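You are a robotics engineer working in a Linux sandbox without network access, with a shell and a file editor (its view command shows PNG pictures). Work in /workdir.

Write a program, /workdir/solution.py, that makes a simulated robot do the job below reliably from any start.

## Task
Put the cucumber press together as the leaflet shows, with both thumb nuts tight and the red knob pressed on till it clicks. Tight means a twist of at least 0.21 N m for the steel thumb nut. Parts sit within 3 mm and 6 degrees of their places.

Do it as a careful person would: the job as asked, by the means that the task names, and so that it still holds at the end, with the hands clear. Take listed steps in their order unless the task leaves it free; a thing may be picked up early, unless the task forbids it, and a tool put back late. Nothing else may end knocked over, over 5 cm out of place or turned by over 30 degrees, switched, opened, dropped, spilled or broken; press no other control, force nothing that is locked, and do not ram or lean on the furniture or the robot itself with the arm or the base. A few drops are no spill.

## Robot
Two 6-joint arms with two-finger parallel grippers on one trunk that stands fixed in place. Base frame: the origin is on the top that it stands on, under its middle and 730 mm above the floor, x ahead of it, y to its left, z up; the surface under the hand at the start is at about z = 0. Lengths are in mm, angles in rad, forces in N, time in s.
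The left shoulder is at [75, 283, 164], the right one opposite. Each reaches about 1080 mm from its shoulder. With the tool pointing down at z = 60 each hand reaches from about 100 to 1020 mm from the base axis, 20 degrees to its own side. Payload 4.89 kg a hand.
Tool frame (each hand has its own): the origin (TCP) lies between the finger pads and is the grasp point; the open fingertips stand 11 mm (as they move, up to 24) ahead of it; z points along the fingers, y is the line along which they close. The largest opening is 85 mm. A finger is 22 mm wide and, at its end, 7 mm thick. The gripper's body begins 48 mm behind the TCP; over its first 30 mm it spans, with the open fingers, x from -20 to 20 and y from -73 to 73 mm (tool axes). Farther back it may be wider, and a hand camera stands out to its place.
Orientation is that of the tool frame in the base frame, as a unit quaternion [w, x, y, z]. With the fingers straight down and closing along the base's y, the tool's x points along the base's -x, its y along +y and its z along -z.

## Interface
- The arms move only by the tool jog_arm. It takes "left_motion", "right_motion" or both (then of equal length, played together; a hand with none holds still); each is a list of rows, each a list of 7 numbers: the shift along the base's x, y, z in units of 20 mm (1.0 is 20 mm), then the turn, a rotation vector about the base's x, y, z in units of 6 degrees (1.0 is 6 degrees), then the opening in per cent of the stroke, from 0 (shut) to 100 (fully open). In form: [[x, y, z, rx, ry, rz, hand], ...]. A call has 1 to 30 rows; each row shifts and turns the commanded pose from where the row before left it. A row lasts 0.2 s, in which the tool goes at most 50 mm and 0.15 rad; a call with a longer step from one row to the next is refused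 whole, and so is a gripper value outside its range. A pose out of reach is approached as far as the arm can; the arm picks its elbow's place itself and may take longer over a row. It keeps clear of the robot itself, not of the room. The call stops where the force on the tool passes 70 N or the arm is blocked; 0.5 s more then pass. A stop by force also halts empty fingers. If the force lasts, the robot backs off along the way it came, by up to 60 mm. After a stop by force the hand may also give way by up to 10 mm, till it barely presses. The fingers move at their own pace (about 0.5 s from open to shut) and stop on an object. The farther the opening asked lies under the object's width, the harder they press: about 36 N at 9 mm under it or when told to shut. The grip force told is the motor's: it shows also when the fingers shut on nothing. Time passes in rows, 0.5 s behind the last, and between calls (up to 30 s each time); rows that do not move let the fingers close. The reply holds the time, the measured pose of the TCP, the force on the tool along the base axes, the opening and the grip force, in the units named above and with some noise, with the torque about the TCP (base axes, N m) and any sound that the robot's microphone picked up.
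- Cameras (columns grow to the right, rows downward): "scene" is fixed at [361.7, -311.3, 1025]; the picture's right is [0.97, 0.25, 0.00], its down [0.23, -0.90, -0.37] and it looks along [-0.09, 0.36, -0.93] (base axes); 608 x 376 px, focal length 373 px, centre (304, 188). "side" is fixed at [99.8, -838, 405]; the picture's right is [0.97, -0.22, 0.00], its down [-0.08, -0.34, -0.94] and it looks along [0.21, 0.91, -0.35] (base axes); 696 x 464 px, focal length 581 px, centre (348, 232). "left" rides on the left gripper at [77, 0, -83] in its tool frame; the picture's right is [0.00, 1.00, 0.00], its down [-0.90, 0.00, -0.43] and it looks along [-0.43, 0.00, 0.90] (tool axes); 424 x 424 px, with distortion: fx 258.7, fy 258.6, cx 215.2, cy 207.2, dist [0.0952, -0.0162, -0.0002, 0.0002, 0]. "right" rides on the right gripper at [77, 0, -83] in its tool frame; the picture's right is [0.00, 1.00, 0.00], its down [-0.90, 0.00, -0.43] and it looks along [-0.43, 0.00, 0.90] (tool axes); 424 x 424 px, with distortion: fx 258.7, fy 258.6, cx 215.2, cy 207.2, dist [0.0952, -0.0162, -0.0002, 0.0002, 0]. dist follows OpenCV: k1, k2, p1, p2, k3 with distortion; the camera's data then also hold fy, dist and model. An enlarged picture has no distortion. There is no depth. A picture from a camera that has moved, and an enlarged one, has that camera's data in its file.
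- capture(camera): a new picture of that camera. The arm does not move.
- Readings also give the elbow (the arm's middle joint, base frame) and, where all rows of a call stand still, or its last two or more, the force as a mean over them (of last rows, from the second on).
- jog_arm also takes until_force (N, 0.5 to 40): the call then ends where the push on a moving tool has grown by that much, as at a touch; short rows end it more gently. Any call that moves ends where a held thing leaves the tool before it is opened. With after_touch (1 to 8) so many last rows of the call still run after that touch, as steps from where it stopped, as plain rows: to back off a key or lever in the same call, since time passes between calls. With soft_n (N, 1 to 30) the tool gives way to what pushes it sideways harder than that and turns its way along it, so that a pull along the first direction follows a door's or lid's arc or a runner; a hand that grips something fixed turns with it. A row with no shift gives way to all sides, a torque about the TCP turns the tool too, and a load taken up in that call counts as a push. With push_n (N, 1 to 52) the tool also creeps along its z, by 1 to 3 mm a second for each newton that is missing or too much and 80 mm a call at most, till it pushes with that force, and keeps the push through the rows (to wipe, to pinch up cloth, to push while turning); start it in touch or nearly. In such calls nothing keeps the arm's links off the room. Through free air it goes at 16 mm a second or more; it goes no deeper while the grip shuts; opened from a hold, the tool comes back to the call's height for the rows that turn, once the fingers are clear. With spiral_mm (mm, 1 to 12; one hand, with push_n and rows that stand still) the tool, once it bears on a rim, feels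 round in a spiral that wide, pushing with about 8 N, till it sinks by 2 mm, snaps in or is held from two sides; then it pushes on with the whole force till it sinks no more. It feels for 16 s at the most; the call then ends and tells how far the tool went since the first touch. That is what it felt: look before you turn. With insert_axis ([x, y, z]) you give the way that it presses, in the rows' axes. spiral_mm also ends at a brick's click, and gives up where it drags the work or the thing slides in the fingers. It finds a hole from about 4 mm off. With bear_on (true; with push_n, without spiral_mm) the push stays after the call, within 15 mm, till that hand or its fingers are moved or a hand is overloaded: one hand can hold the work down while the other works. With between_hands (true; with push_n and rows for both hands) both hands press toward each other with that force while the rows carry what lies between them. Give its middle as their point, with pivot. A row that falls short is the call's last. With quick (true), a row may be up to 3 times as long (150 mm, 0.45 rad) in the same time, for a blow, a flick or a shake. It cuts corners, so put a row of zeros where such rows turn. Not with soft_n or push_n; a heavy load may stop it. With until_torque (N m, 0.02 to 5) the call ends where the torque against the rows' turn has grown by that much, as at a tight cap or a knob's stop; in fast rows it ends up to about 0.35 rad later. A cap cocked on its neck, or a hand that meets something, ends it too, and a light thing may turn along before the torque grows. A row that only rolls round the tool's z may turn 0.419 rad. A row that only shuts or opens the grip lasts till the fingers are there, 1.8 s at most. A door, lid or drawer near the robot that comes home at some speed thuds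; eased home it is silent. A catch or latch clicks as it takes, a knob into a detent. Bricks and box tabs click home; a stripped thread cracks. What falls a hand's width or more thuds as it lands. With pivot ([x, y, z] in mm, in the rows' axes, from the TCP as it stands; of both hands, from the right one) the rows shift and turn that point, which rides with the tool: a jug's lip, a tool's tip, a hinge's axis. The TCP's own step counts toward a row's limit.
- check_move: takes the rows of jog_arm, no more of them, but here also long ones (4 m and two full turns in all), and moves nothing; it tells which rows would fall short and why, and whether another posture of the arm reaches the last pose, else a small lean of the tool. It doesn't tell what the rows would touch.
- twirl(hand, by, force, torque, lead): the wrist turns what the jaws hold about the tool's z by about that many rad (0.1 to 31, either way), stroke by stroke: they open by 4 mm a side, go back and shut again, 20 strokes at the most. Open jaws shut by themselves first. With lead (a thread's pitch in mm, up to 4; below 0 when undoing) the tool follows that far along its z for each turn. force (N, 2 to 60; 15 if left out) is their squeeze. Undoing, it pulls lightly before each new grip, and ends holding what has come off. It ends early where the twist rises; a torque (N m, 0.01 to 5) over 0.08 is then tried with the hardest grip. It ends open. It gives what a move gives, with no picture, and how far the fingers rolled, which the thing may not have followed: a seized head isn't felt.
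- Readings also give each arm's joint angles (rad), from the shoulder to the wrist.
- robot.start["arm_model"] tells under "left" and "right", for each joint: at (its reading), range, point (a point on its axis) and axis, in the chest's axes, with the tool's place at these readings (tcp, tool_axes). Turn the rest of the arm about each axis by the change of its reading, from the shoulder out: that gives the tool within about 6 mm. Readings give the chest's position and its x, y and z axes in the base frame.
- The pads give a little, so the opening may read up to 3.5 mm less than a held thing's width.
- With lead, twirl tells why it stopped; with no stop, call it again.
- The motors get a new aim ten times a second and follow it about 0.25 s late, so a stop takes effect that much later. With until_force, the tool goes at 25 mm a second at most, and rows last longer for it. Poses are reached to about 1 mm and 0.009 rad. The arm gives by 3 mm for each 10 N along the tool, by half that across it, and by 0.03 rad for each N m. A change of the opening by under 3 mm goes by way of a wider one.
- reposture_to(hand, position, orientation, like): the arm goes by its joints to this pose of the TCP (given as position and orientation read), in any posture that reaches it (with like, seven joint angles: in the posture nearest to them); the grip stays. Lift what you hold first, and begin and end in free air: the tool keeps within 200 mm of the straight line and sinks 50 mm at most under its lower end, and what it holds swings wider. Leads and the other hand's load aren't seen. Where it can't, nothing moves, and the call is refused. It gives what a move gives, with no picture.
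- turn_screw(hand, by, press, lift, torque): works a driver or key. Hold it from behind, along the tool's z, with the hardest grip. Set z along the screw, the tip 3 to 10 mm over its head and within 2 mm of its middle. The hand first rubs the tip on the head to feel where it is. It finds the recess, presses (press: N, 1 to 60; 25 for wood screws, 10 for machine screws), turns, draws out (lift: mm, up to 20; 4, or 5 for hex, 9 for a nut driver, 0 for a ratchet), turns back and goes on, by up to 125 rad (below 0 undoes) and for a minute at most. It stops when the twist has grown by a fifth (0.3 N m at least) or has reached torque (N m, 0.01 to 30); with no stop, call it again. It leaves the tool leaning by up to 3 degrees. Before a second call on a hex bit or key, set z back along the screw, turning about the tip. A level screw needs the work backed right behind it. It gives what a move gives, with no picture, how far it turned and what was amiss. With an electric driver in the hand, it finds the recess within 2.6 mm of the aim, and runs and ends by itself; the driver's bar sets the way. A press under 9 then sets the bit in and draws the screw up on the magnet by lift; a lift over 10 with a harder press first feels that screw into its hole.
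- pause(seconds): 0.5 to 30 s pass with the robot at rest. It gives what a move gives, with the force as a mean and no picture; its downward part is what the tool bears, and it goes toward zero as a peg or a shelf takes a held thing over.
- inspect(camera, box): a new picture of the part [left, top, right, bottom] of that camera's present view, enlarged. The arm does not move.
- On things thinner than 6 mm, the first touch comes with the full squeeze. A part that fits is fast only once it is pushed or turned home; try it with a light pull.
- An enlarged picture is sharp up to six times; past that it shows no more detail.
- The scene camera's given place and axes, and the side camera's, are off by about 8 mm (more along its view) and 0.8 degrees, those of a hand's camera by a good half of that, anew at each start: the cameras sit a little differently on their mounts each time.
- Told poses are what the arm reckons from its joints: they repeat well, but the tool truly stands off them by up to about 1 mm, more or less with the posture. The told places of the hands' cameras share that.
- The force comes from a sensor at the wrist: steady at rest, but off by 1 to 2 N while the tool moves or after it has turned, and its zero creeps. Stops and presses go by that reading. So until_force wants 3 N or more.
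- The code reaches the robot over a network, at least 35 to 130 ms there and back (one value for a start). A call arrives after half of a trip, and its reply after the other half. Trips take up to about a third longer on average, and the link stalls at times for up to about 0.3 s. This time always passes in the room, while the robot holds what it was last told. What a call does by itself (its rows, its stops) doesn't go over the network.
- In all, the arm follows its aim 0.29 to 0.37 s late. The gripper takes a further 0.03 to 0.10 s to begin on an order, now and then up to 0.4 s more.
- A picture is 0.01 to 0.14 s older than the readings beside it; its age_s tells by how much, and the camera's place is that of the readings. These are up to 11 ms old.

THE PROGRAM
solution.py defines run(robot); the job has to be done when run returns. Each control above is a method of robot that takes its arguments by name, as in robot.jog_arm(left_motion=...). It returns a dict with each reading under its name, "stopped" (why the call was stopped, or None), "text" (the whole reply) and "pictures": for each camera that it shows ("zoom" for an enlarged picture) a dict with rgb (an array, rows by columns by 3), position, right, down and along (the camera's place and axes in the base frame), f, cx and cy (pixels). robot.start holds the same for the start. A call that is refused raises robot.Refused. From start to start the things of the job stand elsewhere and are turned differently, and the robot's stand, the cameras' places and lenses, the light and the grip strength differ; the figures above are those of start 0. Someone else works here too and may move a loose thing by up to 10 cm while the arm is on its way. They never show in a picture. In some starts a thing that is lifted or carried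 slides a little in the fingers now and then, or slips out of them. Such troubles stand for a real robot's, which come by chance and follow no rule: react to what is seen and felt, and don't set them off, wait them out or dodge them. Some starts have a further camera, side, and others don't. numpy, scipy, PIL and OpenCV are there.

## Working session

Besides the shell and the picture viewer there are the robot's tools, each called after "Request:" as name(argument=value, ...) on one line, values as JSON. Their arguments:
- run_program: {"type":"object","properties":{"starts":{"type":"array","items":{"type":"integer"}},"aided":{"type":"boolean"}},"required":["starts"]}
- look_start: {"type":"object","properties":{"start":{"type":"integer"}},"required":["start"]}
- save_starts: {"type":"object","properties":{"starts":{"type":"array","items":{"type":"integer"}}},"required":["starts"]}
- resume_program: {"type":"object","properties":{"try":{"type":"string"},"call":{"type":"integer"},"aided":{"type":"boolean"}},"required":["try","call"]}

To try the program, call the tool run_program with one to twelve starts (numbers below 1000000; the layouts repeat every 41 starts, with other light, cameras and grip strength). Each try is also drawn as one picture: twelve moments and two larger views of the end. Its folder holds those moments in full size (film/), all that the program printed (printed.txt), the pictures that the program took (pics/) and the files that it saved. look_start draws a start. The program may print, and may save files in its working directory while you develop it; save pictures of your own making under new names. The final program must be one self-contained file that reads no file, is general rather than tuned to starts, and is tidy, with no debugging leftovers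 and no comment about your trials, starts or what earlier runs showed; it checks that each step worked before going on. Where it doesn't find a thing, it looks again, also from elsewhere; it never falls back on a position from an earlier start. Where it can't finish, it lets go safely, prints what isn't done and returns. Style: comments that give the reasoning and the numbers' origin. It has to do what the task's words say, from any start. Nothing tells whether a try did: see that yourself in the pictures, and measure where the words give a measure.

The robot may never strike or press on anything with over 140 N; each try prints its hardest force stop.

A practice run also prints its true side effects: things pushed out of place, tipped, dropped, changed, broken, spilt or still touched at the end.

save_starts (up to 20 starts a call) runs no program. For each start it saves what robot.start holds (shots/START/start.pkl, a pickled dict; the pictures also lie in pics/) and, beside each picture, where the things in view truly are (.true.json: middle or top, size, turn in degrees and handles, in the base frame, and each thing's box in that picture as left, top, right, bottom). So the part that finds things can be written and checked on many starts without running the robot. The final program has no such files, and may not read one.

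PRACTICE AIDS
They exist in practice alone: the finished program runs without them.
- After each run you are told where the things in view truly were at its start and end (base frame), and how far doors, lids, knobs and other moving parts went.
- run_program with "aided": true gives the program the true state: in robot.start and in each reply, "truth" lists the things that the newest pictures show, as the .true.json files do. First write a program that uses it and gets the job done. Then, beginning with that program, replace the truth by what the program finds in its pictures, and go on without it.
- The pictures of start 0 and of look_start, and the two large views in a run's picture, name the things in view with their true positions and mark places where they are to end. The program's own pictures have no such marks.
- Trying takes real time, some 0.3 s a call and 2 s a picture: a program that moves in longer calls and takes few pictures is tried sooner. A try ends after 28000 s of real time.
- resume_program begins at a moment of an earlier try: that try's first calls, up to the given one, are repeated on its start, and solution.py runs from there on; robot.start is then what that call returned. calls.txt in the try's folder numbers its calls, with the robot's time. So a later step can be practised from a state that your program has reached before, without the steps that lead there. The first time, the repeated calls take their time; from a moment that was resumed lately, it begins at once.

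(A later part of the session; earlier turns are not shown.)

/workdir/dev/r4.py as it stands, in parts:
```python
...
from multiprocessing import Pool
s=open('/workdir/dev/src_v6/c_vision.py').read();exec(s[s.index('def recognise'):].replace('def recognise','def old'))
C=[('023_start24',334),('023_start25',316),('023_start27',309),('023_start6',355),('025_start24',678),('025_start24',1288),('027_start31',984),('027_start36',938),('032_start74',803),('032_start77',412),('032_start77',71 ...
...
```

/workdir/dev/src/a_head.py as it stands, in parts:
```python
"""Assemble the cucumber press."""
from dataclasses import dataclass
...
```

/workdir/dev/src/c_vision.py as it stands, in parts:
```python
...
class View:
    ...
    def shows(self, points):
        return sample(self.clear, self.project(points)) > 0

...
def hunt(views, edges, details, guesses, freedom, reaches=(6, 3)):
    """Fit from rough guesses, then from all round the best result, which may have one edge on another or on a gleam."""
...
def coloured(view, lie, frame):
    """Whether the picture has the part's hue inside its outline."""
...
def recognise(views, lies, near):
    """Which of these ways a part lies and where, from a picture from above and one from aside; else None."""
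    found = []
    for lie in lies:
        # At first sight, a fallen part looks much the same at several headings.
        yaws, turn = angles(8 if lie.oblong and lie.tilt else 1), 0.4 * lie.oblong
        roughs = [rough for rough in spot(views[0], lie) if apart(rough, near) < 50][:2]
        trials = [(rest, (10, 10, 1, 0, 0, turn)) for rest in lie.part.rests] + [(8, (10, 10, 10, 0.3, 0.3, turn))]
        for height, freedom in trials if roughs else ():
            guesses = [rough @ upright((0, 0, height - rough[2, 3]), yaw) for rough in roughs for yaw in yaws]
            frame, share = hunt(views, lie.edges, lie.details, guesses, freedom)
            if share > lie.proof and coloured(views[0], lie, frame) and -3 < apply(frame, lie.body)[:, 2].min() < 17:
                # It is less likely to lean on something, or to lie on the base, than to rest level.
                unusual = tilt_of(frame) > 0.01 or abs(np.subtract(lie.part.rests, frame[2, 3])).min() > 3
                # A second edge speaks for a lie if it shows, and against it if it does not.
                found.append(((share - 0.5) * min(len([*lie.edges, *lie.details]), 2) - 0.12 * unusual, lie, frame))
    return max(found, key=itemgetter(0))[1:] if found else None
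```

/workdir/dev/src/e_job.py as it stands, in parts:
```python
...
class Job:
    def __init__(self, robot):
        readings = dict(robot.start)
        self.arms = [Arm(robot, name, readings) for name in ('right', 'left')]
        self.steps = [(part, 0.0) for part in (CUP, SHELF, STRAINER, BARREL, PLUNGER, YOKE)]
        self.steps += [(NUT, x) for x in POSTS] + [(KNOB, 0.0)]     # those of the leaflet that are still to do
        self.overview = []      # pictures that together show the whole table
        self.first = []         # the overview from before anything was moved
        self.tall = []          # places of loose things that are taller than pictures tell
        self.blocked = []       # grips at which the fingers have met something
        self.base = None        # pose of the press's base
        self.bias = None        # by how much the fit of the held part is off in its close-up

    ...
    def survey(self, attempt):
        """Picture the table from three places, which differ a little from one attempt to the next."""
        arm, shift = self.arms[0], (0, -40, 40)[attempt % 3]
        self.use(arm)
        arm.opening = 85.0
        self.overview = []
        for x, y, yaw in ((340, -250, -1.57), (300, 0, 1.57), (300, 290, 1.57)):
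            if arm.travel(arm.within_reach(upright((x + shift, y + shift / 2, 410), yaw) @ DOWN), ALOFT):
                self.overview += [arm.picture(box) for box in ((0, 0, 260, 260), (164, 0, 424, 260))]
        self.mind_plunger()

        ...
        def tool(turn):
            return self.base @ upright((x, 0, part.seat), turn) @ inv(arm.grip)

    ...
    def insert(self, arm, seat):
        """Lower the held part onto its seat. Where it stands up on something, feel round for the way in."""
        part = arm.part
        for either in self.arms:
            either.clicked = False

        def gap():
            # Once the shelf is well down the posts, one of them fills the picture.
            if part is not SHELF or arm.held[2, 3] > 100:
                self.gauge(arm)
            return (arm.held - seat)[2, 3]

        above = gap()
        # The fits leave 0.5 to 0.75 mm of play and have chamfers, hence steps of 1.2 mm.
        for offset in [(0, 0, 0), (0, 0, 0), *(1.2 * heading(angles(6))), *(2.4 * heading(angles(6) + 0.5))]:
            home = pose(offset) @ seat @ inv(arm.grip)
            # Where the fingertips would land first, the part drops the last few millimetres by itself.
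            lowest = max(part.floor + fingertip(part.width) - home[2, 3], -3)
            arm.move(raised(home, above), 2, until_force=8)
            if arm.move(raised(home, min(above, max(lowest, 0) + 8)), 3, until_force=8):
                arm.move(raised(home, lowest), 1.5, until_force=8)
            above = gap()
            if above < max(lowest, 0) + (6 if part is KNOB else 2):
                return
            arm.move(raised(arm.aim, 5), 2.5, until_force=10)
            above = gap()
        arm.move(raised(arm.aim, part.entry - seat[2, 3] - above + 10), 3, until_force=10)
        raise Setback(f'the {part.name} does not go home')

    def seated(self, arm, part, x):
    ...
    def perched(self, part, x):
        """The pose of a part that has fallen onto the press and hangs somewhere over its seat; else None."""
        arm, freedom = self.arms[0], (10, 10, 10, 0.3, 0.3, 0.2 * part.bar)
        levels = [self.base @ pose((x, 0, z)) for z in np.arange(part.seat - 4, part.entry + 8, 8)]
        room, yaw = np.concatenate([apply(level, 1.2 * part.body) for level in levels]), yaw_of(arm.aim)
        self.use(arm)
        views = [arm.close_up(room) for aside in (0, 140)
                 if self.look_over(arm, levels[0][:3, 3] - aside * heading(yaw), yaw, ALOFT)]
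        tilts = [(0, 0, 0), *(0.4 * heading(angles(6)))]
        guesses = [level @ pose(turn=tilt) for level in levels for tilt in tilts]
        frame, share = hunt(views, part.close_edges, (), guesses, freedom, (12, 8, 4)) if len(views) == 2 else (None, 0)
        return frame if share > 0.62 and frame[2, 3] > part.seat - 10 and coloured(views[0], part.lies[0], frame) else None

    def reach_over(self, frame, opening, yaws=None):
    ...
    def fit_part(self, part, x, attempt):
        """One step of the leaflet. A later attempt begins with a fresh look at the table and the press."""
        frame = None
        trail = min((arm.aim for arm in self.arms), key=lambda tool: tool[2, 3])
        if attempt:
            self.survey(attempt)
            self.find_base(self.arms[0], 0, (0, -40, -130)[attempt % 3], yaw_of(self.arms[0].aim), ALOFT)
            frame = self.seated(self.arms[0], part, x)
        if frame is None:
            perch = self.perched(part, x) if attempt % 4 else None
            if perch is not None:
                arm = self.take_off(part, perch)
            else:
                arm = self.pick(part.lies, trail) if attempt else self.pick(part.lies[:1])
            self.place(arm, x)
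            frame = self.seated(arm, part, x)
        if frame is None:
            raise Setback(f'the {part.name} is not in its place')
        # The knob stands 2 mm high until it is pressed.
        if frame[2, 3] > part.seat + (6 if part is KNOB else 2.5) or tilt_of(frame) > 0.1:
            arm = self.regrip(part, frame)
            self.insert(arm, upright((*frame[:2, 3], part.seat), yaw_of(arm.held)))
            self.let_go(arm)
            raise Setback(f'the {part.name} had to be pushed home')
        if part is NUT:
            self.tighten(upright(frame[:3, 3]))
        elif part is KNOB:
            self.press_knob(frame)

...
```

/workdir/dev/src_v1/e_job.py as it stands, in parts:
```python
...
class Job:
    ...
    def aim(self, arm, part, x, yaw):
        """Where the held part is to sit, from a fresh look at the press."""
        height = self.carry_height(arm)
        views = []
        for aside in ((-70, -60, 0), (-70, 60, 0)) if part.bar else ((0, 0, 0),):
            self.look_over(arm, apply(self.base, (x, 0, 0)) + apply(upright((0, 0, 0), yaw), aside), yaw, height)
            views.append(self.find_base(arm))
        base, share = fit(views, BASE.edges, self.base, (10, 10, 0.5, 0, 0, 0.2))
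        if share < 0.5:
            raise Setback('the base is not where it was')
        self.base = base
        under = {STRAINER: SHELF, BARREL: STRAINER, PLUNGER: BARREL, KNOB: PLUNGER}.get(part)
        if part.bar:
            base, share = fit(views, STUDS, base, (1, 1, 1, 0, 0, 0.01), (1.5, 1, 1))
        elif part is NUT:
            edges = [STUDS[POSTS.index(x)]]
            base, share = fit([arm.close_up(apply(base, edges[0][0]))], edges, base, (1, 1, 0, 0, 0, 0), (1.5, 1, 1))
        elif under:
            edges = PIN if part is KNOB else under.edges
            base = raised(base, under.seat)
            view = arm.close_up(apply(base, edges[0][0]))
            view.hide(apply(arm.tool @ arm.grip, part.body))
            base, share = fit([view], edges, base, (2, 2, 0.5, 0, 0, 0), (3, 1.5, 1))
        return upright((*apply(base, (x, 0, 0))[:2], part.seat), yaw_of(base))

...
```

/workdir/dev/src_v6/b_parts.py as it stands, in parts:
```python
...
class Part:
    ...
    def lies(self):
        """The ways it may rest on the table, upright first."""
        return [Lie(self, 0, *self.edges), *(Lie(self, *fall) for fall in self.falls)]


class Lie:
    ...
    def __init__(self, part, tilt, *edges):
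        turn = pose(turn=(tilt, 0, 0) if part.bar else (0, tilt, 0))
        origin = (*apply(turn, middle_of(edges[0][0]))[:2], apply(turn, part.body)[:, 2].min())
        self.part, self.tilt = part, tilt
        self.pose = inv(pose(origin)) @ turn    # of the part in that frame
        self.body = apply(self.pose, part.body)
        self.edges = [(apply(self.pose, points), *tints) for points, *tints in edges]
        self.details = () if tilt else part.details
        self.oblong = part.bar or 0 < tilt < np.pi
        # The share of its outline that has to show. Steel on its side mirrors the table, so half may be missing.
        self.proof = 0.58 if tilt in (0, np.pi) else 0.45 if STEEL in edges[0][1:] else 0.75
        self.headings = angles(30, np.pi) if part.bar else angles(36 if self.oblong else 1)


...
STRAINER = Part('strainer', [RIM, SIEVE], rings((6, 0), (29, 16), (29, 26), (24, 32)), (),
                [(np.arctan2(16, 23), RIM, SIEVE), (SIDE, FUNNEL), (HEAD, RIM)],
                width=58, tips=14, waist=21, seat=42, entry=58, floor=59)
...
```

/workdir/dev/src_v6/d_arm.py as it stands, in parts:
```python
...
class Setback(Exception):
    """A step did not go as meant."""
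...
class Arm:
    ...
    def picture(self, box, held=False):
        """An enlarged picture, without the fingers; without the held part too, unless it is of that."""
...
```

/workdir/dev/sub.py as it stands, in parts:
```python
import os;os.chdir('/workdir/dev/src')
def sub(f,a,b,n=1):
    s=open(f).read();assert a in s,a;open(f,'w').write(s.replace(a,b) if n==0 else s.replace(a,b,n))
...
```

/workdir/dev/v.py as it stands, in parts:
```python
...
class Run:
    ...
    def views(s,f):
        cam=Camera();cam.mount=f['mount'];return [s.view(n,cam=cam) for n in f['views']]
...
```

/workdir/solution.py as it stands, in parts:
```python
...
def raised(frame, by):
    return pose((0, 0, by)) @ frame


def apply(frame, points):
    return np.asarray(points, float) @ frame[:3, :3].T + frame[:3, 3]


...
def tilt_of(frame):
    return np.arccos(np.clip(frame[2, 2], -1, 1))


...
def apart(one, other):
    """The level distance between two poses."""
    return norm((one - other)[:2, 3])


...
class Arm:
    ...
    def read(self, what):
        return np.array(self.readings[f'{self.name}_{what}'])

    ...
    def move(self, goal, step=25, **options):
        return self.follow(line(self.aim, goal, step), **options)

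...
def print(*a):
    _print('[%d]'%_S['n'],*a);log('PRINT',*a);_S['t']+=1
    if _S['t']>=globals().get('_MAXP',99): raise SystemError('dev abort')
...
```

```bash
cd /workdir/dev; cat > e.py <<'E'
import sys;sys.path.insert(0,'/workdir/dev')
from sub import *
f='e_job.py'
sub(f,"""        frame, share = hunt(views, part.close_edges, (), guesses, freedom, (12, 8, 4)) if len(views) == 2 else (None, 0)
        return frame if share > 0.62 and frame[2, 3] > part.seat - 10 and coloured(views[0], part.lies[0], frame) else None
""","""        if len(views) < 2:
            return None
        frame, share = hunt(views, part.close_edges, (), guesses, freedom, (12, 8, 4))
        # The bare press can bear out two thirds of a part's edges. The strainer's hardly show against the shelf.
        there = share > (0.6 if part is STRAINER else 0.8) and coloured(views[0], part.lies[0], frame)
        return frame if there and frame[2, 3] > part.seat - 10 and tilt_of(frame) < 0.8 else None
""")
sub(f,"""            arm.move(raised(arm.aim, 5), 2.5, until_force=10)
            above = gap()
""","""            arm.move(raised(arm.aim, 5), 2.5, until_force=10)
            # Here the part hangs free, so the reading tells how high the command truly is.
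            arm.aim = raised(arm.aim, (arm.tool - arm.aim)[2, 3])
            above = gap()
""")
sub('b_parts.py',"else 0.75","else 0.8")
sub('c_vision.py',"""            if share > lie.proof and coloured(views[0], lie, frame) and -3 < apply(frame, lie.body)[:, 2].min() < 17:
""","""            grounded = apart(frame, near) < 65 and -3 < apply(frame, lie.body)[:, 2].min() < 17
            if grounded and share > lie.proof and coloured(views[0], lie, frame):
""")
E
python3 e.py; cd /workdir; python3 dev/build.py; awk 'length>120{print FILENAME":"FNR": "$0}' dev/src/*.py; python3 - <<'E'
import ast,re,collections
s=open('/workdir/solution.py').read();t=ast.parse(s)
names=set()
for n in ast.walk(t):
    if isinstance(n,(ast.FunctionDef,ast.ClassDef)): names.add(n.name)
    if isinstance(n,ast.Name) and isinstance(n.ctx,ast.Store): names.add(n.id)
    if isinstance(n,ast.Attribute) and isinstance(n.ctx,ast.Store): names.add(n.attr)
    if isinstance(n,ast.alias): names.add(n.asname or n.name)
used=collections.Counter([n.id for n in ast.walk(t) if isinstance(n,ast.Name) and isinstance(n.ctx,ast.Load)]+[n.attr for n in ast.walk(t) if isinstance(n,ast.Attribute) and isinstance(n.ctx,ast.Load)])
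print('unused',[n for n in names if not used[n]])
for f in ast.walk(t):
    if isinstance(f,ast.FunctionDef):
        st={n.id for n in ast.walk(f) if isinstance(n,ast.Name) and isinstance(n.ctx,ast.Store)}|{a.arg for a in f.args.args}
        ld={n.id for n in ast.walk(f) if isinstance(n,ast.Name) and isinstance(n.ctx,ast.Load)}
        if st-ld-{'_','self'}: print(f.name,st-ld-{'_','self'})
E
```

```text
1449 lines
dev/src/e_job.py:21:     """A part's pose in the tool frame once the pads have centred and squared it, unless it is too far askew for that."""
dev/src/e_job.py:235:             cost += 15 * sum(apart(tool, other) < 15 and abs(tool[:3, 1] @ other[:3, 1]) > 0.98 for other in self.blocked)
dev/src/e_job.py:503:         """Bring a hand to a pose's middle, along its axis, at one of these headings or any that suits; returns the arm."""
unused ['__init__', 'run', '_', 'score']
spot {'score'}
```

```bash
cd /workdir/dev; cat > e.py <<'E'
import sys;sys.path.insert(0,'/workdir/dev')
from sub import *
sub('a_head.py','"""Assemble the cucumber press."""','''"""Put the cucumber press together as its leaflet shows.

Onto the base go, in this order: juice cup, shelf, strainer (sieve up), barrel, plunger (disc down),
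yoke, two thumb nuts and the red knob.

Everything is found with the hand cameras, by fitting outlines of the parts to enlarged pictures.
The fits of the press leave less play than the cameras' mounts are off, so the mounts are calibrated
first. Each part is then looked at from two places, gripped, measured again in the fingers, lowered
onto its seat under a force limit and checked there in two new pictures. The nuts are turned until
the wrist feels more than the twist asked for, and the knob is pressed until it is heard to click.

A check that fails raises Setback. The hands then withdraw, and the step begins anew with a look
over the table, so that a part that was moved or has slipped is found where it now lies.

Lengths are in mm, angles in rad. Poses are 4 x 4 matrices, in the base frame unless told otherwise.
"""''')
f='e_job.py'
sub(f,"A part's pose in the tool frame once the pads have centred and squared it, unless it is too far askew for that.","A part's pose in the tool frame once the pads have centred and squared it, unless it is too far askew.")
sub(f,"""            cost += 15 * sum(apart(tool, other) < 15 and abs(tool[:3, 1] @ other[:3, 1]) > 0.98 for other in self.blocked)
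""","""            cost += 15 * sum(apart(tool, bad) < 15 and abs(tool[:3, 1] @ bad[:3, 1]) > 0.98 for bad in self.blocked)
""")
sub(f,"Bring a hand to a pose's middle, along its axis, at one of these headings or any that suits; returns the arm.","Bring a hand to a pose, pointing down its axis, at one of these headings or any; returns the arm.")
sub(f,"""        self.overview = []
        for x, y, yaw in""","""        views = []
        for x, y, yaw in""")
sub(f,"""                self.overview += [arm.picture(box) for box in ((0, 0, 260, 260), (164, 0, 424, 260))]
""","""                views += [arm.picture(box) for box in ((0, 0, 260, 260), (164, 0, 424, 260))]
        if not views:
            raise Setback('the camera cannot get over the table')
        self.overview = views
""")
sub(f,"""            perch = self.perched(part, x) if attempt % 4 else None
""","""            # Every fourth attempt goes straight to the table, in case something on the press only looks like the part.
            perch = self.perched(part, x) if attempt % 4 else None
""")
E
python3 e.py; cd /workdir; awk 'length>120{print FILENAME":"FNR": "$0}' dev/src/*.py; cp -r dev/src dev/src_v7; python3 dev/build.py dev/wrap.py dev/p12.py; python3 -c "import solution"; rm -f log.txt
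```

```text
1567 lines
```

Request:
run_program(starts=[105,106,107,108,109,110,111,112,113,114,115,116], aided=true)

```text
start 105: the program ran to its end; ended at 1472 s after 861 calls; force stops 0; side effects: none; picture: runs/037_start105/film.png
truly, at the start (base frame, mm): press base middle [138.0, -109.0, 76.0], turned 92.0 degrees; juice cup middle [98.0, 64.0, 13.0], turned 179.0 degrees; press shelf middle [255.0, 166.0, 15.0], turned -14.0 degrees; strainer funnel middle [269.0, 11.0, 18.0], turned -74.0 degrees; press barrel middle [292.0, -300.0, 30.0], turned -178.0 degrees; press plunger middle [263.0, -114.0, 47.0], turned -140.0 degrees; press yoke middle [276.0, 246.0, 17.0], turned -14.0 degrees; steel thumb nut middle [390.0, -198.0, 8.0], turned 101.0 degrees; steel thumb nut middle [352.0, -149.0, 8.0], turned -1.0 degrees; palm knob middle [230.0, -381.0, 13.0], turned 79.0 degrees; cucumber press leaflet middle [536.0, -65.0, 133.0], turned -89.0 degrees; bar rest middle [265.0, 203.0, 6.0], turned -14.0 degrees; strainer rest middle [269.0, 11.0, 9.0], turned -74.0 degrees
truly, at the end (base frame, mm): press base middle [138.0, -109.0, 76.0], turned 92.0 degrees; juice cup middle [138.0, -108.0, 25.0], turned -130.0 degrees; press shelf middle [138.0, -108.0, 55.0], turned 92.0 degrees; strainer funnel middle [269.0, 11.0, 18.0], turned -74.0 degrees; press barrel middle [292.0, -300.0, 30.0], turned -178.0 degrees; press plunger middle [263.0, -114.0, 47.0], turned -140.0 degrees; press yoke middle [276.0, 246.0, 17.0], turned -14.0 degrees; steel thumb nut middle [390.0, -198.0, 8.0], turned 101.0 degrees; steel thumb nut middle [352.0, -149.0, 8.0], turned -1.0 degrees; palm knob middle [230.0, -381.0, 13.0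], turned 79.0 degrees; cucumber press leaflet middle [536.0, -65.0, 133.0], turned -89.0 degrees; cell cap middle [415.0, -565.0, 13.0], turned -90.0 degrees; cell cap middle [340.0, -565.0, 13.0], turned -90.0 degrees
[185] Setback: the strainer was not found within reach.
[267] Setback: the strainer was not found within reach.
[331] Setback: the strainer was not found within reach.
[373] Setback: the strainer was not found within reach.
[417] Setback: the strainer has been moved.
[484] Setback: the strainer was not found within reach.
[526] Setback: the strainer was not found within reach.
[615] Setback: the strainer was not found within reach.
[673] Setback: the strainer was not found within reach.
[715] Setback: the strainer was not found within reach.
[797] Setback: the strainer was not found within reach.
[861] Setback: the strainer was not found within reach.
abort

start 106: the program ran to its end; ended at 994 s after 661 calls; force stops 0; side effects: none; picture: runs/037_start106/film.png
truly, at the start (base frame, mm): press base middle [294.0, -121.0, 76.0], turned -98.0 degrees; juice cup middle [172.0, -63.0, 13.0], turned 68.0 degrees; press shelf middle [299.0, 177.0, 15.0], turned 4.0 degrees; strainer funnel middle [236.0, 49.0, 16.0], turned 62.0 degrees; press barrel middle [219.0, -278.0, 30.0], turned -59.0 degrees; press plunger middle [471.0, -320.0, 47.0], turned -38.0 degrees; press yoke middle [293.0, 260.0, 17.0], turned 4.0 degrees; steel thumb nut middle [399.0, -348.0, 8.0], turned 52.0 degrees; steel thumb nut middle [395.0, -188.0, 8.0], turned -112.0 degrees; palm knob middle [409.0, -56.0, 13.0], turned -75.0 degrees; cucumber press leaflet middle [569.0, -25.0, 133.0], turned -85.0 degrees; strainer rest middle [365.0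, 70.0, 9.0], turned -90.0 degrees; cell cap middle [465.0, -565.0, 13.0], turned -90.0 degrees; cell cap middle [390.0, -565.0, 13.0], turned -90.0 degrees; bar rest middle [296.0, 215.0, 6.0], turned 4.0 degrees; gear cover middle [380.0, -655.0, 17.0], turned -180.0 degrees
truly, at the end (base frame, mm): press base middle [293.0, -122.0, 76.0], turned -99.0 degrees; juice cup middle [293.0, -122.0, 25.0], turned 52.0 degrees; press shelf middle [293.0, -121.0, 55.0], turned 80.0 degrees; strainer funnel middle [293.0, -121.0, 58.0], turned 14.0 degrees; press barrel middle [293.0, -120.0, 98.0], turned -144.0 degrees; press plunger middle [294.0, -120.0, 121.0], turned 61.0 degrees; press yoke middle [294.0, -121.0, 134.0], turned 81.0 degrees; steel thumb nut middle [283.0, -181.0, 147.0], turned -20.0 degrees; steel thumb nut middle [302.0, -62.0, 147.0], turned 117.0 degrees; palm knob middle [294.0, -121.0, 171.0], turned -104.0 degrees; strainer rest middle [365.0, 70.0, 9.0], turned -90.0 degrees; cucumber press leaflet middle [569.0, -25.0, 133.0], turned -85.0 degrees; bar rest middle [296.0, 214.0, 6.0], turned 4.0 degrees
[344] Setback: the yoke had to be pushed home.
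END

start 107: the program ran to its end; ended at 913 s after 614 calls; force stops 0; side effects: none; picture: runs/037_start107/film.png
truly, at the start (base frame, mm): press base middle [174.0, 64.0, 76.0], turned 92.0 degrees; juice cup middle [325.0, -53.0, 13.0], turned 170.0 degrees; press shelf middle [332.0, 289.0, 15.0], turned 12.0 degrees; strainer funnel middle [421.0, 122.0, 18.0], turned -85.0 degrees; press barrel middle [220.0, -137.0, 30.0], turned 65.0 degrees; press plunger middle [282.0, 120.0, 47.0], turned 102.0 degrees; press yoke middle [315.0, 371.0, 17.0], turned 12.0 degrees; steel thumb nut middle [335.0, -148.0, 8.0], turned 71.0 degrees; steel thumb nut middle [412.0, -184.0, 8.0], turned -2.0 degrees; palm knob middle [322.0, -266.0, 13.0], turned -25.0 degrees; cucumber press leaflet middle [601.0, -110.0, 133.0], turned -96.0 degrees; bar rest middle [324.0, 327.0, 6.0], turned 12.0 degrees; strainer rest middle [421.0, 122.0, 9.0], turned -85.0 degrees
truly, at the end (base frame, mm): press base middle [173.0, 64.0, 76.0], turned 90.0 degrees; juice cup middle [173.0, 65.0, 25.0], turned 159.0 degrees; press shelf middle [173.0, 65.0, 55.0], turned -90.0 degrees; strainer funnel middle [174.0, 65.0, 58.0], turned -124.0 degrees; press barrel middle [174.0, 65.0, 98.0], turned 70.0 degrees; press plunger middle [174.0, 65.0, 121.0], turned -29.0 degrees; press yoke middle [173.0, 65.0, 134.0], turned 90.0 degrees; steel thumb nut middle [173.0, 4.0, 147.0], turned -14.0 degrees; steel thumb nut middle [173.0, 124.0, 147.0], turned -95.0 degrees; palm knob middle [174.0, 65.0, 170.0], turned 118.0 degrees; strainer rest middle [421.0, 122.0, 9.0], turned -85.0 degrees; bar rest middle [324.0, 327.0, 6.0], turned 12.0 degrees
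END

start 108: the program ran to its end; ended at 932 s after 664 calls; force stops 0; side effects: none; picture: runs/037_start108/film.png
truly, at the start (base frame, mm): press base middle [324.0, -26.0, 76.0], turned -164.0 degrees; juice cup middle [149.0, 8.0, 13.0], turned 78.0 degrees; press shelf middle [388.0, 220.0, 15.0], turned 13.0 degrees; strainer funnel middle [178.0, 158.0, 18.0], turned -124.0 degrees; press barrel middle [323.0, -278.0, 30.0], turned 70.0 degrees; press plunger middle [121.0, -266.0, 47.0], turned 121.0 degrees; press yoke middle [370.0, 301.0, 17.0], turned 13.0 degrees; steel thumb nut middle [333.0, -364.0, 8.0], turned 56.0 degrees; steel thumb nut middle [207.0, -262.0, 8.0], turned 66.0 degrees; palm knob middle [138.0, -95.0, 13.0], turned -43.0 degrees; cucumber press leaflet middle [560.0, -60.0, 133.0], turned -88.0 degrees; bar rest middle [380.0, 257.0, 6.0], turned 13.0 degrees; cell cap middle [415.0, -515.0, 13.0], turned -90.0 degrees; cell cap middle [340.0, -515.0, 13.0], turned -90.0 degrees
truly, at the end (base frame, mm): press base middle [324.0, -26.0, 76.0], turned -165.0 degrees; juice cup middle [324.0, -26.0, 25.0], turned 149.0 degrees; press shelf middle [324.0, -26.0, 55.0], turned -165.0 degrees; strainer funnel middle [325.0, -25.0, 58.0], turned -55.0 degrees; press barrel middle [325.0, -25.0, 98.0], turned 46.0 degrees; press plunger middle [325.0, -25.0, 121.0], turned 81.0 degrees; press yoke middle [324.0, -25.0, 134.0], turned 15.0 degrees; steel thumb nut middle [266.0, -42.0, 147.0], turned 92.0 degrees; steel thumb nut middle [382.0, -10.0, 147.0], turned 52.0 degrees; palm knob middle [325.0, -25.0, 170.0], turned -138.0 degrees; cucumber press leaflet middle [560.0, -60.0, 133.0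], turned -88.0 degrees; strainer rest middle [178.0, 158.0, 9.0], turned -124.0 degrees; bar rest middle [380.0, 257.0, 6.0], turned 13.0 degrees
[209] Setback: the barrel has been moved.
END

start 109: the program ran to its end; ended at 899 s after 606 calls; force stops 0; side effects: none; picture: runs/037_start109/film.png
truly, at the start (base frame, mm): press base middle [375.0, 33.0, 76.0], turned -23.0 degrees; juice cup middle [203.0, -60.0, 13.0], turned 67.0 degrees; press shelf middle [189.0, 267.0, 15.0], turned -26.0 degrees; strainer funnel middle [186.0, 48.0, 16.0], turned -12.0 degrees; press barrel middle [443.0, -196.0, 30.0], turned 171.0 degrees; press plunger middle [131.0, -232.0, 47.0], turned -119.0 degrees; press yoke middle [226.0, 341.0, 17.0], turned -26.0 degrees; steel thumb nut middle [126.0, -83.0, 8.0], turned -98.0 degrees; steel thumb nut middle [287.0, -147.0, 8.0], turned -17.0 degrees; palm knob middle [216.0, -168.0, 13.0], turned -168.0 degrees; cucumber press leaflet middle [602.0, -26.0, 133.0], turned -87.0 degrees; strainer rest middle [365.0, 170.0, 9.0], turned -90.0 degrees; cell cap middle [465.0, -465.0, 13.0], turned -90.0 degrees
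truly, at the end (base frame, mm): press base middle [375.0, 32.0, 76.0], turned -24.0 degrees; juice cup middle [374.0, 33.0, 25.0], turned 23.0 degrees; press shelf middle [375.0, 33.0, 55.0], turned 156.0 degrees; strainer funnel middle [374.0, 34.0, 58.0], turned 35.0 degrees; press barrel middle [374.0, 34.0, 98.0], turned -173.0 degrees; press plunger middle [374.0, 34.0, 121.0], turned -152.0 degrees; press yoke middle [375.0, 33.0, 134.0], turned 156.0 degrees; steel thumb nut middle [430.0, 8.0, 147.0], turned -1.0 degrees; steel thumb nut middle [320.0, 56.0, 147.0], turned 168.0 degrees; palm knob middle [375.0, 34.0, 171.0], turned 42.0 degrees; cucumber press leaflet middle [602.0, -26.0, 133.0], turned -87.0 degrees; strainer rest middle [365.0, 170.0, 9.0], turned -90.0 degrees; bar rest middle [205.0, 300.0, 6.0], turned -26.0 degrees
END

start 110: the program ran to its end; ended at 989 s after 686 calls; force stops 0; side effects: none; picture: runs/037_start110/film.png
truly, at the start (base frame, mm): press base middle [232.0, -21.0, 76.0], turned 169.0 degrees; juice cup middle [240.0, 123.0, 13.0], turned -14.0 degrees; press shelf middle [270.0, 379.0, 15.0], turned -5.0 degrees; strainer funnel middle [78.0, 159.0, 16.0], turned 39.0 degrees; press barrel middle [432.0, -72.0, 30.0], turned -61.0 degrees; press plunger middle [165.0, 110.0, 47.0], turned -89.0 degrees; press yoke middle [278.0, 462.0, 17.0], turned -5.0 degrees; steel thumb nut middle [400.0, 77.0, 8.0], turned 86.0 degrees; steel thumb nut middle [297.0, -123.0, 8.0], turned 91.0 degrees; palm knob middle [227.0, -153.0, 13.0], turned -18.0 degrees; cucumber press leaflet middle [619.0, 155.0, 133.0], turned -88.0 degrees; cell cap middle [465.0, -365.0, 13.0], turned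 -90.0 degrees; strainer rest middle [365.0, 270.0, 9.0], turned -90.0 degrees; cell cap middle [390.0, -365.0, 13.0], turned -90.0 degrees
truly, at the end (base frame, mm): press base middle [232.0, -23.0, 76.0], turned 168.0 degrees; juice cup middle [233.0, -23.0, 25.0], turned -29.0 degrees; press shelf middle [231.0, -23.0, 55.0], turned -12.0 degrees; strainer funnel middle [232.0, -24.0, 58.0], turned 83.0 degrees; press barrel middle [232.0, -24.0, 98.0], turned -62.0 degrees; press plunger middle [231.0, -23.0, 121.0], turned -30.0 degrees; press yoke middle [232.0, -23.0, 134.0], turned 168.0 degrees; steel thumb nut middle [173.0, -10.0, 147.0], turned -57.0 degrees; steel thumb nut middle [291.0, -35.0, 147.0], turned -35.0 degrees; palm knob middle [231.0, -23.0, 170.0], turned -155.0 degrees; strainer rest middle [365.0, 270.0, 9.0], turned -90.0 degrees; round cell middle [255.0, -365.0, 25.0], turned -90.0 degrees; round cell middle [320.0, -365.0, 25.0], turned -90.0 degrees
[292] Setback: the yoke has to be stood up and gripped anew.
END

start 111: the program ran to its end; ended at 949 s after 609 calls; force stops 0; side effects: none; picture: runs/037_start111/film.png
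truly, at the start (base frame, mm): press base middle [308.0, 6.0, 76.0], turned -117.0 degrees; juice cup middle [133.0, -19.0, 13.0], turned 64.0 degrees; press shelf middle [399.0, 260.0, 15.0], turned 8.0 degrees; strainer funnel middle [459.0, -10.0, 16.0], turned -76.0 degrees; press barrel middle [238.0, -382.0, 30.0], turned 18.0 degrees; press plunger middle [127.0, -205.0, 47.0], turned -110.0 degrees; press yoke middle [388.0, 342.0, 17.0], turned 8.0 degrees; steel thumb nut middle [178.0, -115.0, 8.0], turned 101.0 degrees; steel thumb nut middle [452.0, -208.0, 8.0], turned -133.0 degrees; palm knob middle [280.0, -161.0, 13.0], turned -168.0 degrees; cucumber press leaflet middle [614.0, 26.0, 133.0], turned -91.0 degrees; bar rest middle [394.0, 297.0, 6.0], turned 8.0 degrees; strainer rest middle [365.0, 170.0, 9.0], turned -90.0 degrees; cell cap middle [465.0, -465.0, 13.0], turned -90.0 degrees; cell cap middle [390.0, -465.0, 13.0], turned -90.0 degrees; round cell middle [320.0, -465.0, 25.0], turned -90.0 degrees
truly, at the end (base frame, mm): press base middle [308.0, 5.0, 76.0], turned -119.0 degrees; juice cup middle [308.0, 5.0, 25.0], turned 39.0 degrees; press shelf middle [308.0, 4.0, 55.0], turned -119.0 degrees; strainer funnel middle [308.0, 4.0, 58.0], turned -76.0 degrees; press barrel middle [309.0, 3.0, 98.0], turned 135.0 degrees; press plunger middle [309.0, 4.0, 121.0], turned 128.0 degrees; press yoke middle [308.0, 5.0, 134.0], turned 61.0 degrees; steel thumb nut middle [279.0, -47.0, 147.0], turned 10.0 degrees; steel thumb nut middle [337.0, 58.0, 147.0], turned 75.0 degrees; palm knob middle [309.0, 4.0, 170.0], turned 47.0 degrees; strainer rest middle [365.0, 170.0, 9.0], turned -90.0 degrees; cucumber press leaflet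 middle [614.0, 26.0, 133.0], turned -91.0 degrees; bar rest middle [395.0, 296.0, 6.0], turned 8.0 degrees
END

start 112: the program ran to its end; ended at 911 s after 606 calls; force stops 0; side effects: none; picture: runs/037_start112/film.png
truly, at the start (base frame, mm): press base middle [243.0, -108.0, 76.0], turned -11.0 degrees; juice cup middle [408.0, -153.0, 13.0], turned -122.0 degrees; press shelf middle [357.0, 189.0, 15.0], turned 29.0 degrees; strainer funnel middle [265.0, 35.0, 16.0], turned 179.0 degrees; press barrel middle [457.0, -52.0, 30.0], turned 124.0 degrees; press plunger middle [309.0, -284.0, 47.0], turned 158.0 degrees; press yoke middle [317.0, 262.0, 17.0], turned 29.0 degrees; steel thumb nut middle [384.0, -427.0, 8.0], turned 170.0 degrees; steel thumb nut middle [233.0, -220.0, 8.0], turned 105.0 degrees; palm knob middle [392.0, -298.0, 13.0], turned -125.0 degrees; cucumber press leaflet middle [615.0, -53.0, 133.0], turned -90.0 degrees; strainer rest middle [365.0, 70.0, 9.0], turned -90.0 degrees; bar rest middle [339.0, 223.0, 6.0], turned 29.0 degrees
truly, at the end (base frame, mm): press base middle [243.0, -109.0, 76.0], turned -11.0 degrees; juice cup middle [242.0, -109.0, 25.0], turned -122.0 degrees; press shelf middle [243.0, -109.0, 55.0], turned -11.0 degrees; strainer funnel middle [243.0, -109.0, 58.0], turned -137.0 degrees; press barrel middle [243.0, -109.0, 98.0], turned 153.0 degrees; press plunger middle [243.0, -109.0, 121.0], turned -158.0 degrees; press yoke middle [242.0, -109.0, 134.0], turned -11.0 degrees; steel thumb nut middle [301.0, -121.0, 147.0], turned -165.0 degrees; steel thumb nut middle [184.0, -97.0, 147.0], turned 10.0 degrees; palm knob middle [243.0, -109.0, 171.0], turned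 129.0 degrees; strainer rest middle [365.0, 70.0, 9.0], turned -90.0 degrees; cucumber press leaflet middle [615.0, -53.0, 133.0], turned -90.0 degrees; bar rest middle [339.0, 222.0, 6.0], turned 29.0 degrees
END

start 113: the program ran to its end; ended at 999 s after 673 calls; force stops 0; side effects: none; picture: runs/037_start113/film.png
truly, at the start (base frame, mm): press base middle [345.0, -18.0, 76.0], turned 174.0 degrees; juice cup middle [161.0, -94.0, 13.0], turned 144.0 degrees; press shelf middle [400.0, 245.0, 15.0], turned 31.0 degrees; strainer funnel middle [281.0, -150.0, 16.0], turned -139.0 degrees; press barrel middle [440.0, -141.0, 30.0], turned 76.0 degrees; press plunger middle [355.0, -272.0, 47.0], turned 118.0 degrees; press yoke middle [358.0, 316.0, 17.0], turned 31.0 degrees; steel thumb nut middle [175.0, -190.0, 8.0], turned -148.0 degrees; steel thumb nut middle [113.0, -251.0, 8.0], turned -172.0 degrees; palm knob middle [374.0, -346.0, 13.0], turned -7.0 degrees; cucumber press leaflet middle [604.0, 55.0, 133.0], turned -88.0 degrees; bar rest middle [381.0, 278.0, 6.0], turned 31.0 degrees; strainer rest middle [365.0, 120.0, 9.0], turned -90.0 degrees; cell cap middle [465.0, -515.0, 13.0], turned -90.0 degrees; cell cap middle [390.0, -515.0, 13.0], turned -90.0 degrees
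truly, at the end (base frame, mm): press base middle [345.0, -18.0, 76.0], turned 173.0 degrees; juice cup middle [345.0, -18.0, 25.0], turned 117.0 degrees; press shelf middle [345.0, -19.0, 55.0], turned -7.0 degrees; strainer funnel middle [346.0, -19.0, 58.0], turned -102.0 degrees; press barrel middle [345.0, -19.0, 98.0], turned 82.0 degrees; press plunger middle [346.0, -18.0, 121.0], turned 90.0 degrees; press yoke middle [345.0, -18.0, 134.0], turned -7.0 degrees; steel thumb nut middle [285.0, -11.0, 147.0], turned -154.0 degrees; steel thumb nut middle [404.0, -25.0, 147.0], turned 120.0 degrees; palm knob middle [346.0, -18.0, 170.0], turned -94.0 degrees; strainer rest middle [365.0, 120.0, 9.0], turned -90.0 degrees; cucumber press leaflet middle [604.0, 55.0, 133.0], turned -88.0 degrees; bar rest middle [381.0, 278.0, 6.0], turned 31.0 degrees
truly, parts that move: second left window sash turns from 0 (shut) to 80 (open) degrees: 0 at the start, 0 to 0 on the way, 0 at the end
[337] Setback: the thumb nut slipped out of the hand.
END

start 114: the program ran to its end; ended at 915 s after 631 calls; force stops 0; side effects: none; picture: runs/037_start114/film.png
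truly, at the start (base frame, mm): press base middle [232.0, -99.0, 76.0], turned 2.0 degrees; juice cup middle [248.0, 63.0, 13.0], turned 59.0 degrees; press shelf middle [403.0, 187.0, 15.0], turned -28.0 degrees; strainer funnel middle [416.0, -46.0, 16.0], turned 11.0 degrees; press barrel middle [382.0, -173.0, 30.0], turned 162.0 degrees; press plunger middle [229.0, -317.0, 47.0], turned 46.0 degrees; press yoke middle [442.0, 261.0, 17.0], turned -28.0 degrees; steel thumb nut middle [288.0, -228.0, 8.0], turned 150.0 degrees; steel thumb nut middle [451.0, -336.0, 8.0], turned -155.0 degrees; palm knob middle [257.0, -396.0, 13.0], turned 99.0 degrees; cucumber press leaflet middle [614.0, -128.0, 133.0], turned -88.0 degrees; bar rest middle [421.0, 221.0, 6.0], turned -28.0 degrees; strainer rest middle [365.0, 70.0, 9.0], turned -90.0 degrees; cell cap middle [465.0, -565.0, 13.0], turned -90.0 degrees; cell cap middle [390.0, -565.0, 13.0], turned -90.0 degrees; round cell middle [320.0, -565.0, 25.0], turned -90.0 degrees
truly, at the end (base frame, mm): press base middle [231.0, -100.0, 76.0], turned 2.0 degrees; juice cup middle [231.0, -99.0, 25.0], turned 40.0 degrees; press shelf middle [231.0, -101.0, 55.0], turned 2.0 degrees; strainer funnel middle [232.0, -101.0, 58.0], turned 38.0 degrees; press barrel middle [231.0, -101.0, 98.0], turned 159.0 degrees; press plunger middle [232.0, -101.0, 121.0], turned 91.0 degrees; press yoke middle [231.0, -100.0, 134.0], turned 2.0 degrees; steel thumb nut middle [291.0, -98.0, 147.0], turned 24.0 degrees; steel thumb nut middle [171.0, -102.0, 147.0], turned 165.0 degrees; palm knob middle [232.0, -101.0, 170.0], turned 15.0 degrees; strainer rest middle [365.0, 70.0, 9.0], turned -90.0 degrees; cucumber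 press leaflet middle [614.0, -128.0, 133.0], turned -88.0 degrees
END

start 115: the program ran to its end; ended at 900 s after 614 calls; force stops 0; side effects: none; picture: runs/037_start115/film.png
truly, at the start (base frame, mm): press base middle [372.0, -76.0, 76.0], turned -155.0 degrees; juice cup middle [237.0, 80.0, 13.0], turned 45.0 degrees; press shelf middle [413.0, 162.0, 15.0], turned -9.0 degrees; strainer funnel middle [174.0, -84.0, 16.0], turned -159.0 degrees; press barrel middle [128.0, -224.0, 30.0], turned 41.0 degrees; press plunger middle [423.0, -221.0, 47.0], turned -7.0 degrees; press yoke middle [426.0, 244.0, 17.0], turned -9.0 degrees; steel thumb nut middle [346.0, -349.0, 8.0], turned 98.0 degrees; steel thumb nut middle [441.0, -293.0, 8.0], turned 177.0 degrees; palm knob middle [358.0, -421.0, 13.0], turned 89.0 degrees; bar rest middle [419.0, 199.0, 6.0], turned -9.0 degrees; cucumber press leaflet middle [606.0, -161.0, 133.0], turned -85.0 degrees; strainer rest middle [365.0, 70.0, 9.0], turned -90.0 degrees; cell cap middle [465.0, -565.0, 13.0], turned -90.0 degrees; cell cap middle [390.0, -565.0, 13.0], turned -90.0 degrees
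truly, at the end (base frame, mm): press base middle [372.0, -77.0, 76.0], turned -155.0 degrees; juice cup middle [373.0, -77.0, 25.0], turned 50.0 degrees; press shelf middle [373.0, -77.0, 55.0], turned -156.0 degrees; strainer funnel middle [374.0, -77.0, 58.0], turned -125.0 degrees; press barrel middle [374.0, -77.0, 98.0], turned 101.0 degrees; press plunger middle [373.0, -77.0, 121.0], turned 28.0 degrees; press yoke middle [373.0, -77.0, 134.0], turned 24.0 degrees; steel thumb nut middle [318.0, -102.0, 147.0], turned 85.0 degrees; steel thumb nut middle [427.0, -52.0, 147.0], turned 88.0 degrees; palm knob middle [373.0, -77.0, 170.0], turned -87.0 degrees; strainer rest middle [365.0, 70.0, 9.0], turned -90.0 degrees; cucumber press leaflet middle [606.0, -161.0, 133.0], turned -85.0 degrees; bar rest middle [419.0, 199.0, 6.0], turned -9.0 degrees
END

start 116: the program ran to its end; ended at 1021 s after 709 calls; force stops 0; side effects: none; picture: runs/037_start116/film.png
truly, at the start (base frame, mm): press base middle [280.0, -111.0, 76.0], turned -87.0 degrees; juice cup middle [106.0, 67.0, 13.0], turned 176.0 degrees; press shelf middle [347.0, 151.0, 15.0], turned -1.0 degrees; strainer funnel middle [404.0, -119.0, 16.0], turned 107.0 degrees; press barrel middle [257.0, -418.0, 30.0], turned 104.0 degrees; press plunger middle [158.0, -21.0, 47.0], turned -179.0 degrees; press yoke middle [349.0, 234.0, 17.0], turned -1.0 degrees; steel thumb nut middle [375.0, -189.0, 8.0], turned 167.0 degrees; steel thumb nut middle [449.0, -244.0, 8.0], turned -86.0 degrees; palm knob middle [225.0, -257.0, 13.0], turned 116.0 degrees; cucumber press leaflet middle [581.0, -148.0, 133.0], turned -90.0 degrees; cell cap middle [465.0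, -565.0, 13.0], turned -90.0 degrees; cell cap middle [390.0, -565.0, 13.0], turned -90.0 degrees; strainer rest middle [365.0, 70.0, 9.0], turned -90.0 degrees; round cell middle [320.0, -565.0, 25.0], turned -90.0 degrees; gear cover middle [380.0, -655.0, 17.0], turned -180.0 degrees
truly, at the end (base frame, mm): press base middle [279.0, -111.0, 76.0], turned -88.0 degrees; juice cup middle [278.0, -111.0, 25.0], turned 153.0 degrees; press shelf middle [279.0, -111.0, 55.0], turned 92.0 degrees; strainer funnel middle [279.0, -111.0, 58.0], turned 68.0 degrees; press barrel middle [279.0, -111.0, 98.0], turned -4.0 degrees; press plunger middle [279.0, -111.0, 121.0], turned -168.0 degrees; press yoke middle [279.0, -111.0, 134.0], turned 92.0 degrees; steel thumb nut middle [277.0, -51.0, 147.0], turned 33.0 degrees; steel thumb nut middle [281.0, -171.0, 147.0], turned -51.0 degrees; palm knob middle [279.0, -111.0, 170.0], turned 143.0 degrees; strainer rest middle [365.0, 70.0, 9.0], turned -90.0 degrees; cucumber press leaflet middle [581.0, -148.0, 133.0], turned -90.0 degrees; bar rest middle [348.0, 189.0, 6.0], turned -1.0 degrees
[93] Setback: the juice cup slipped out of the hand.
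[340] Setback: the yoke slipped out of the hand.
END
```

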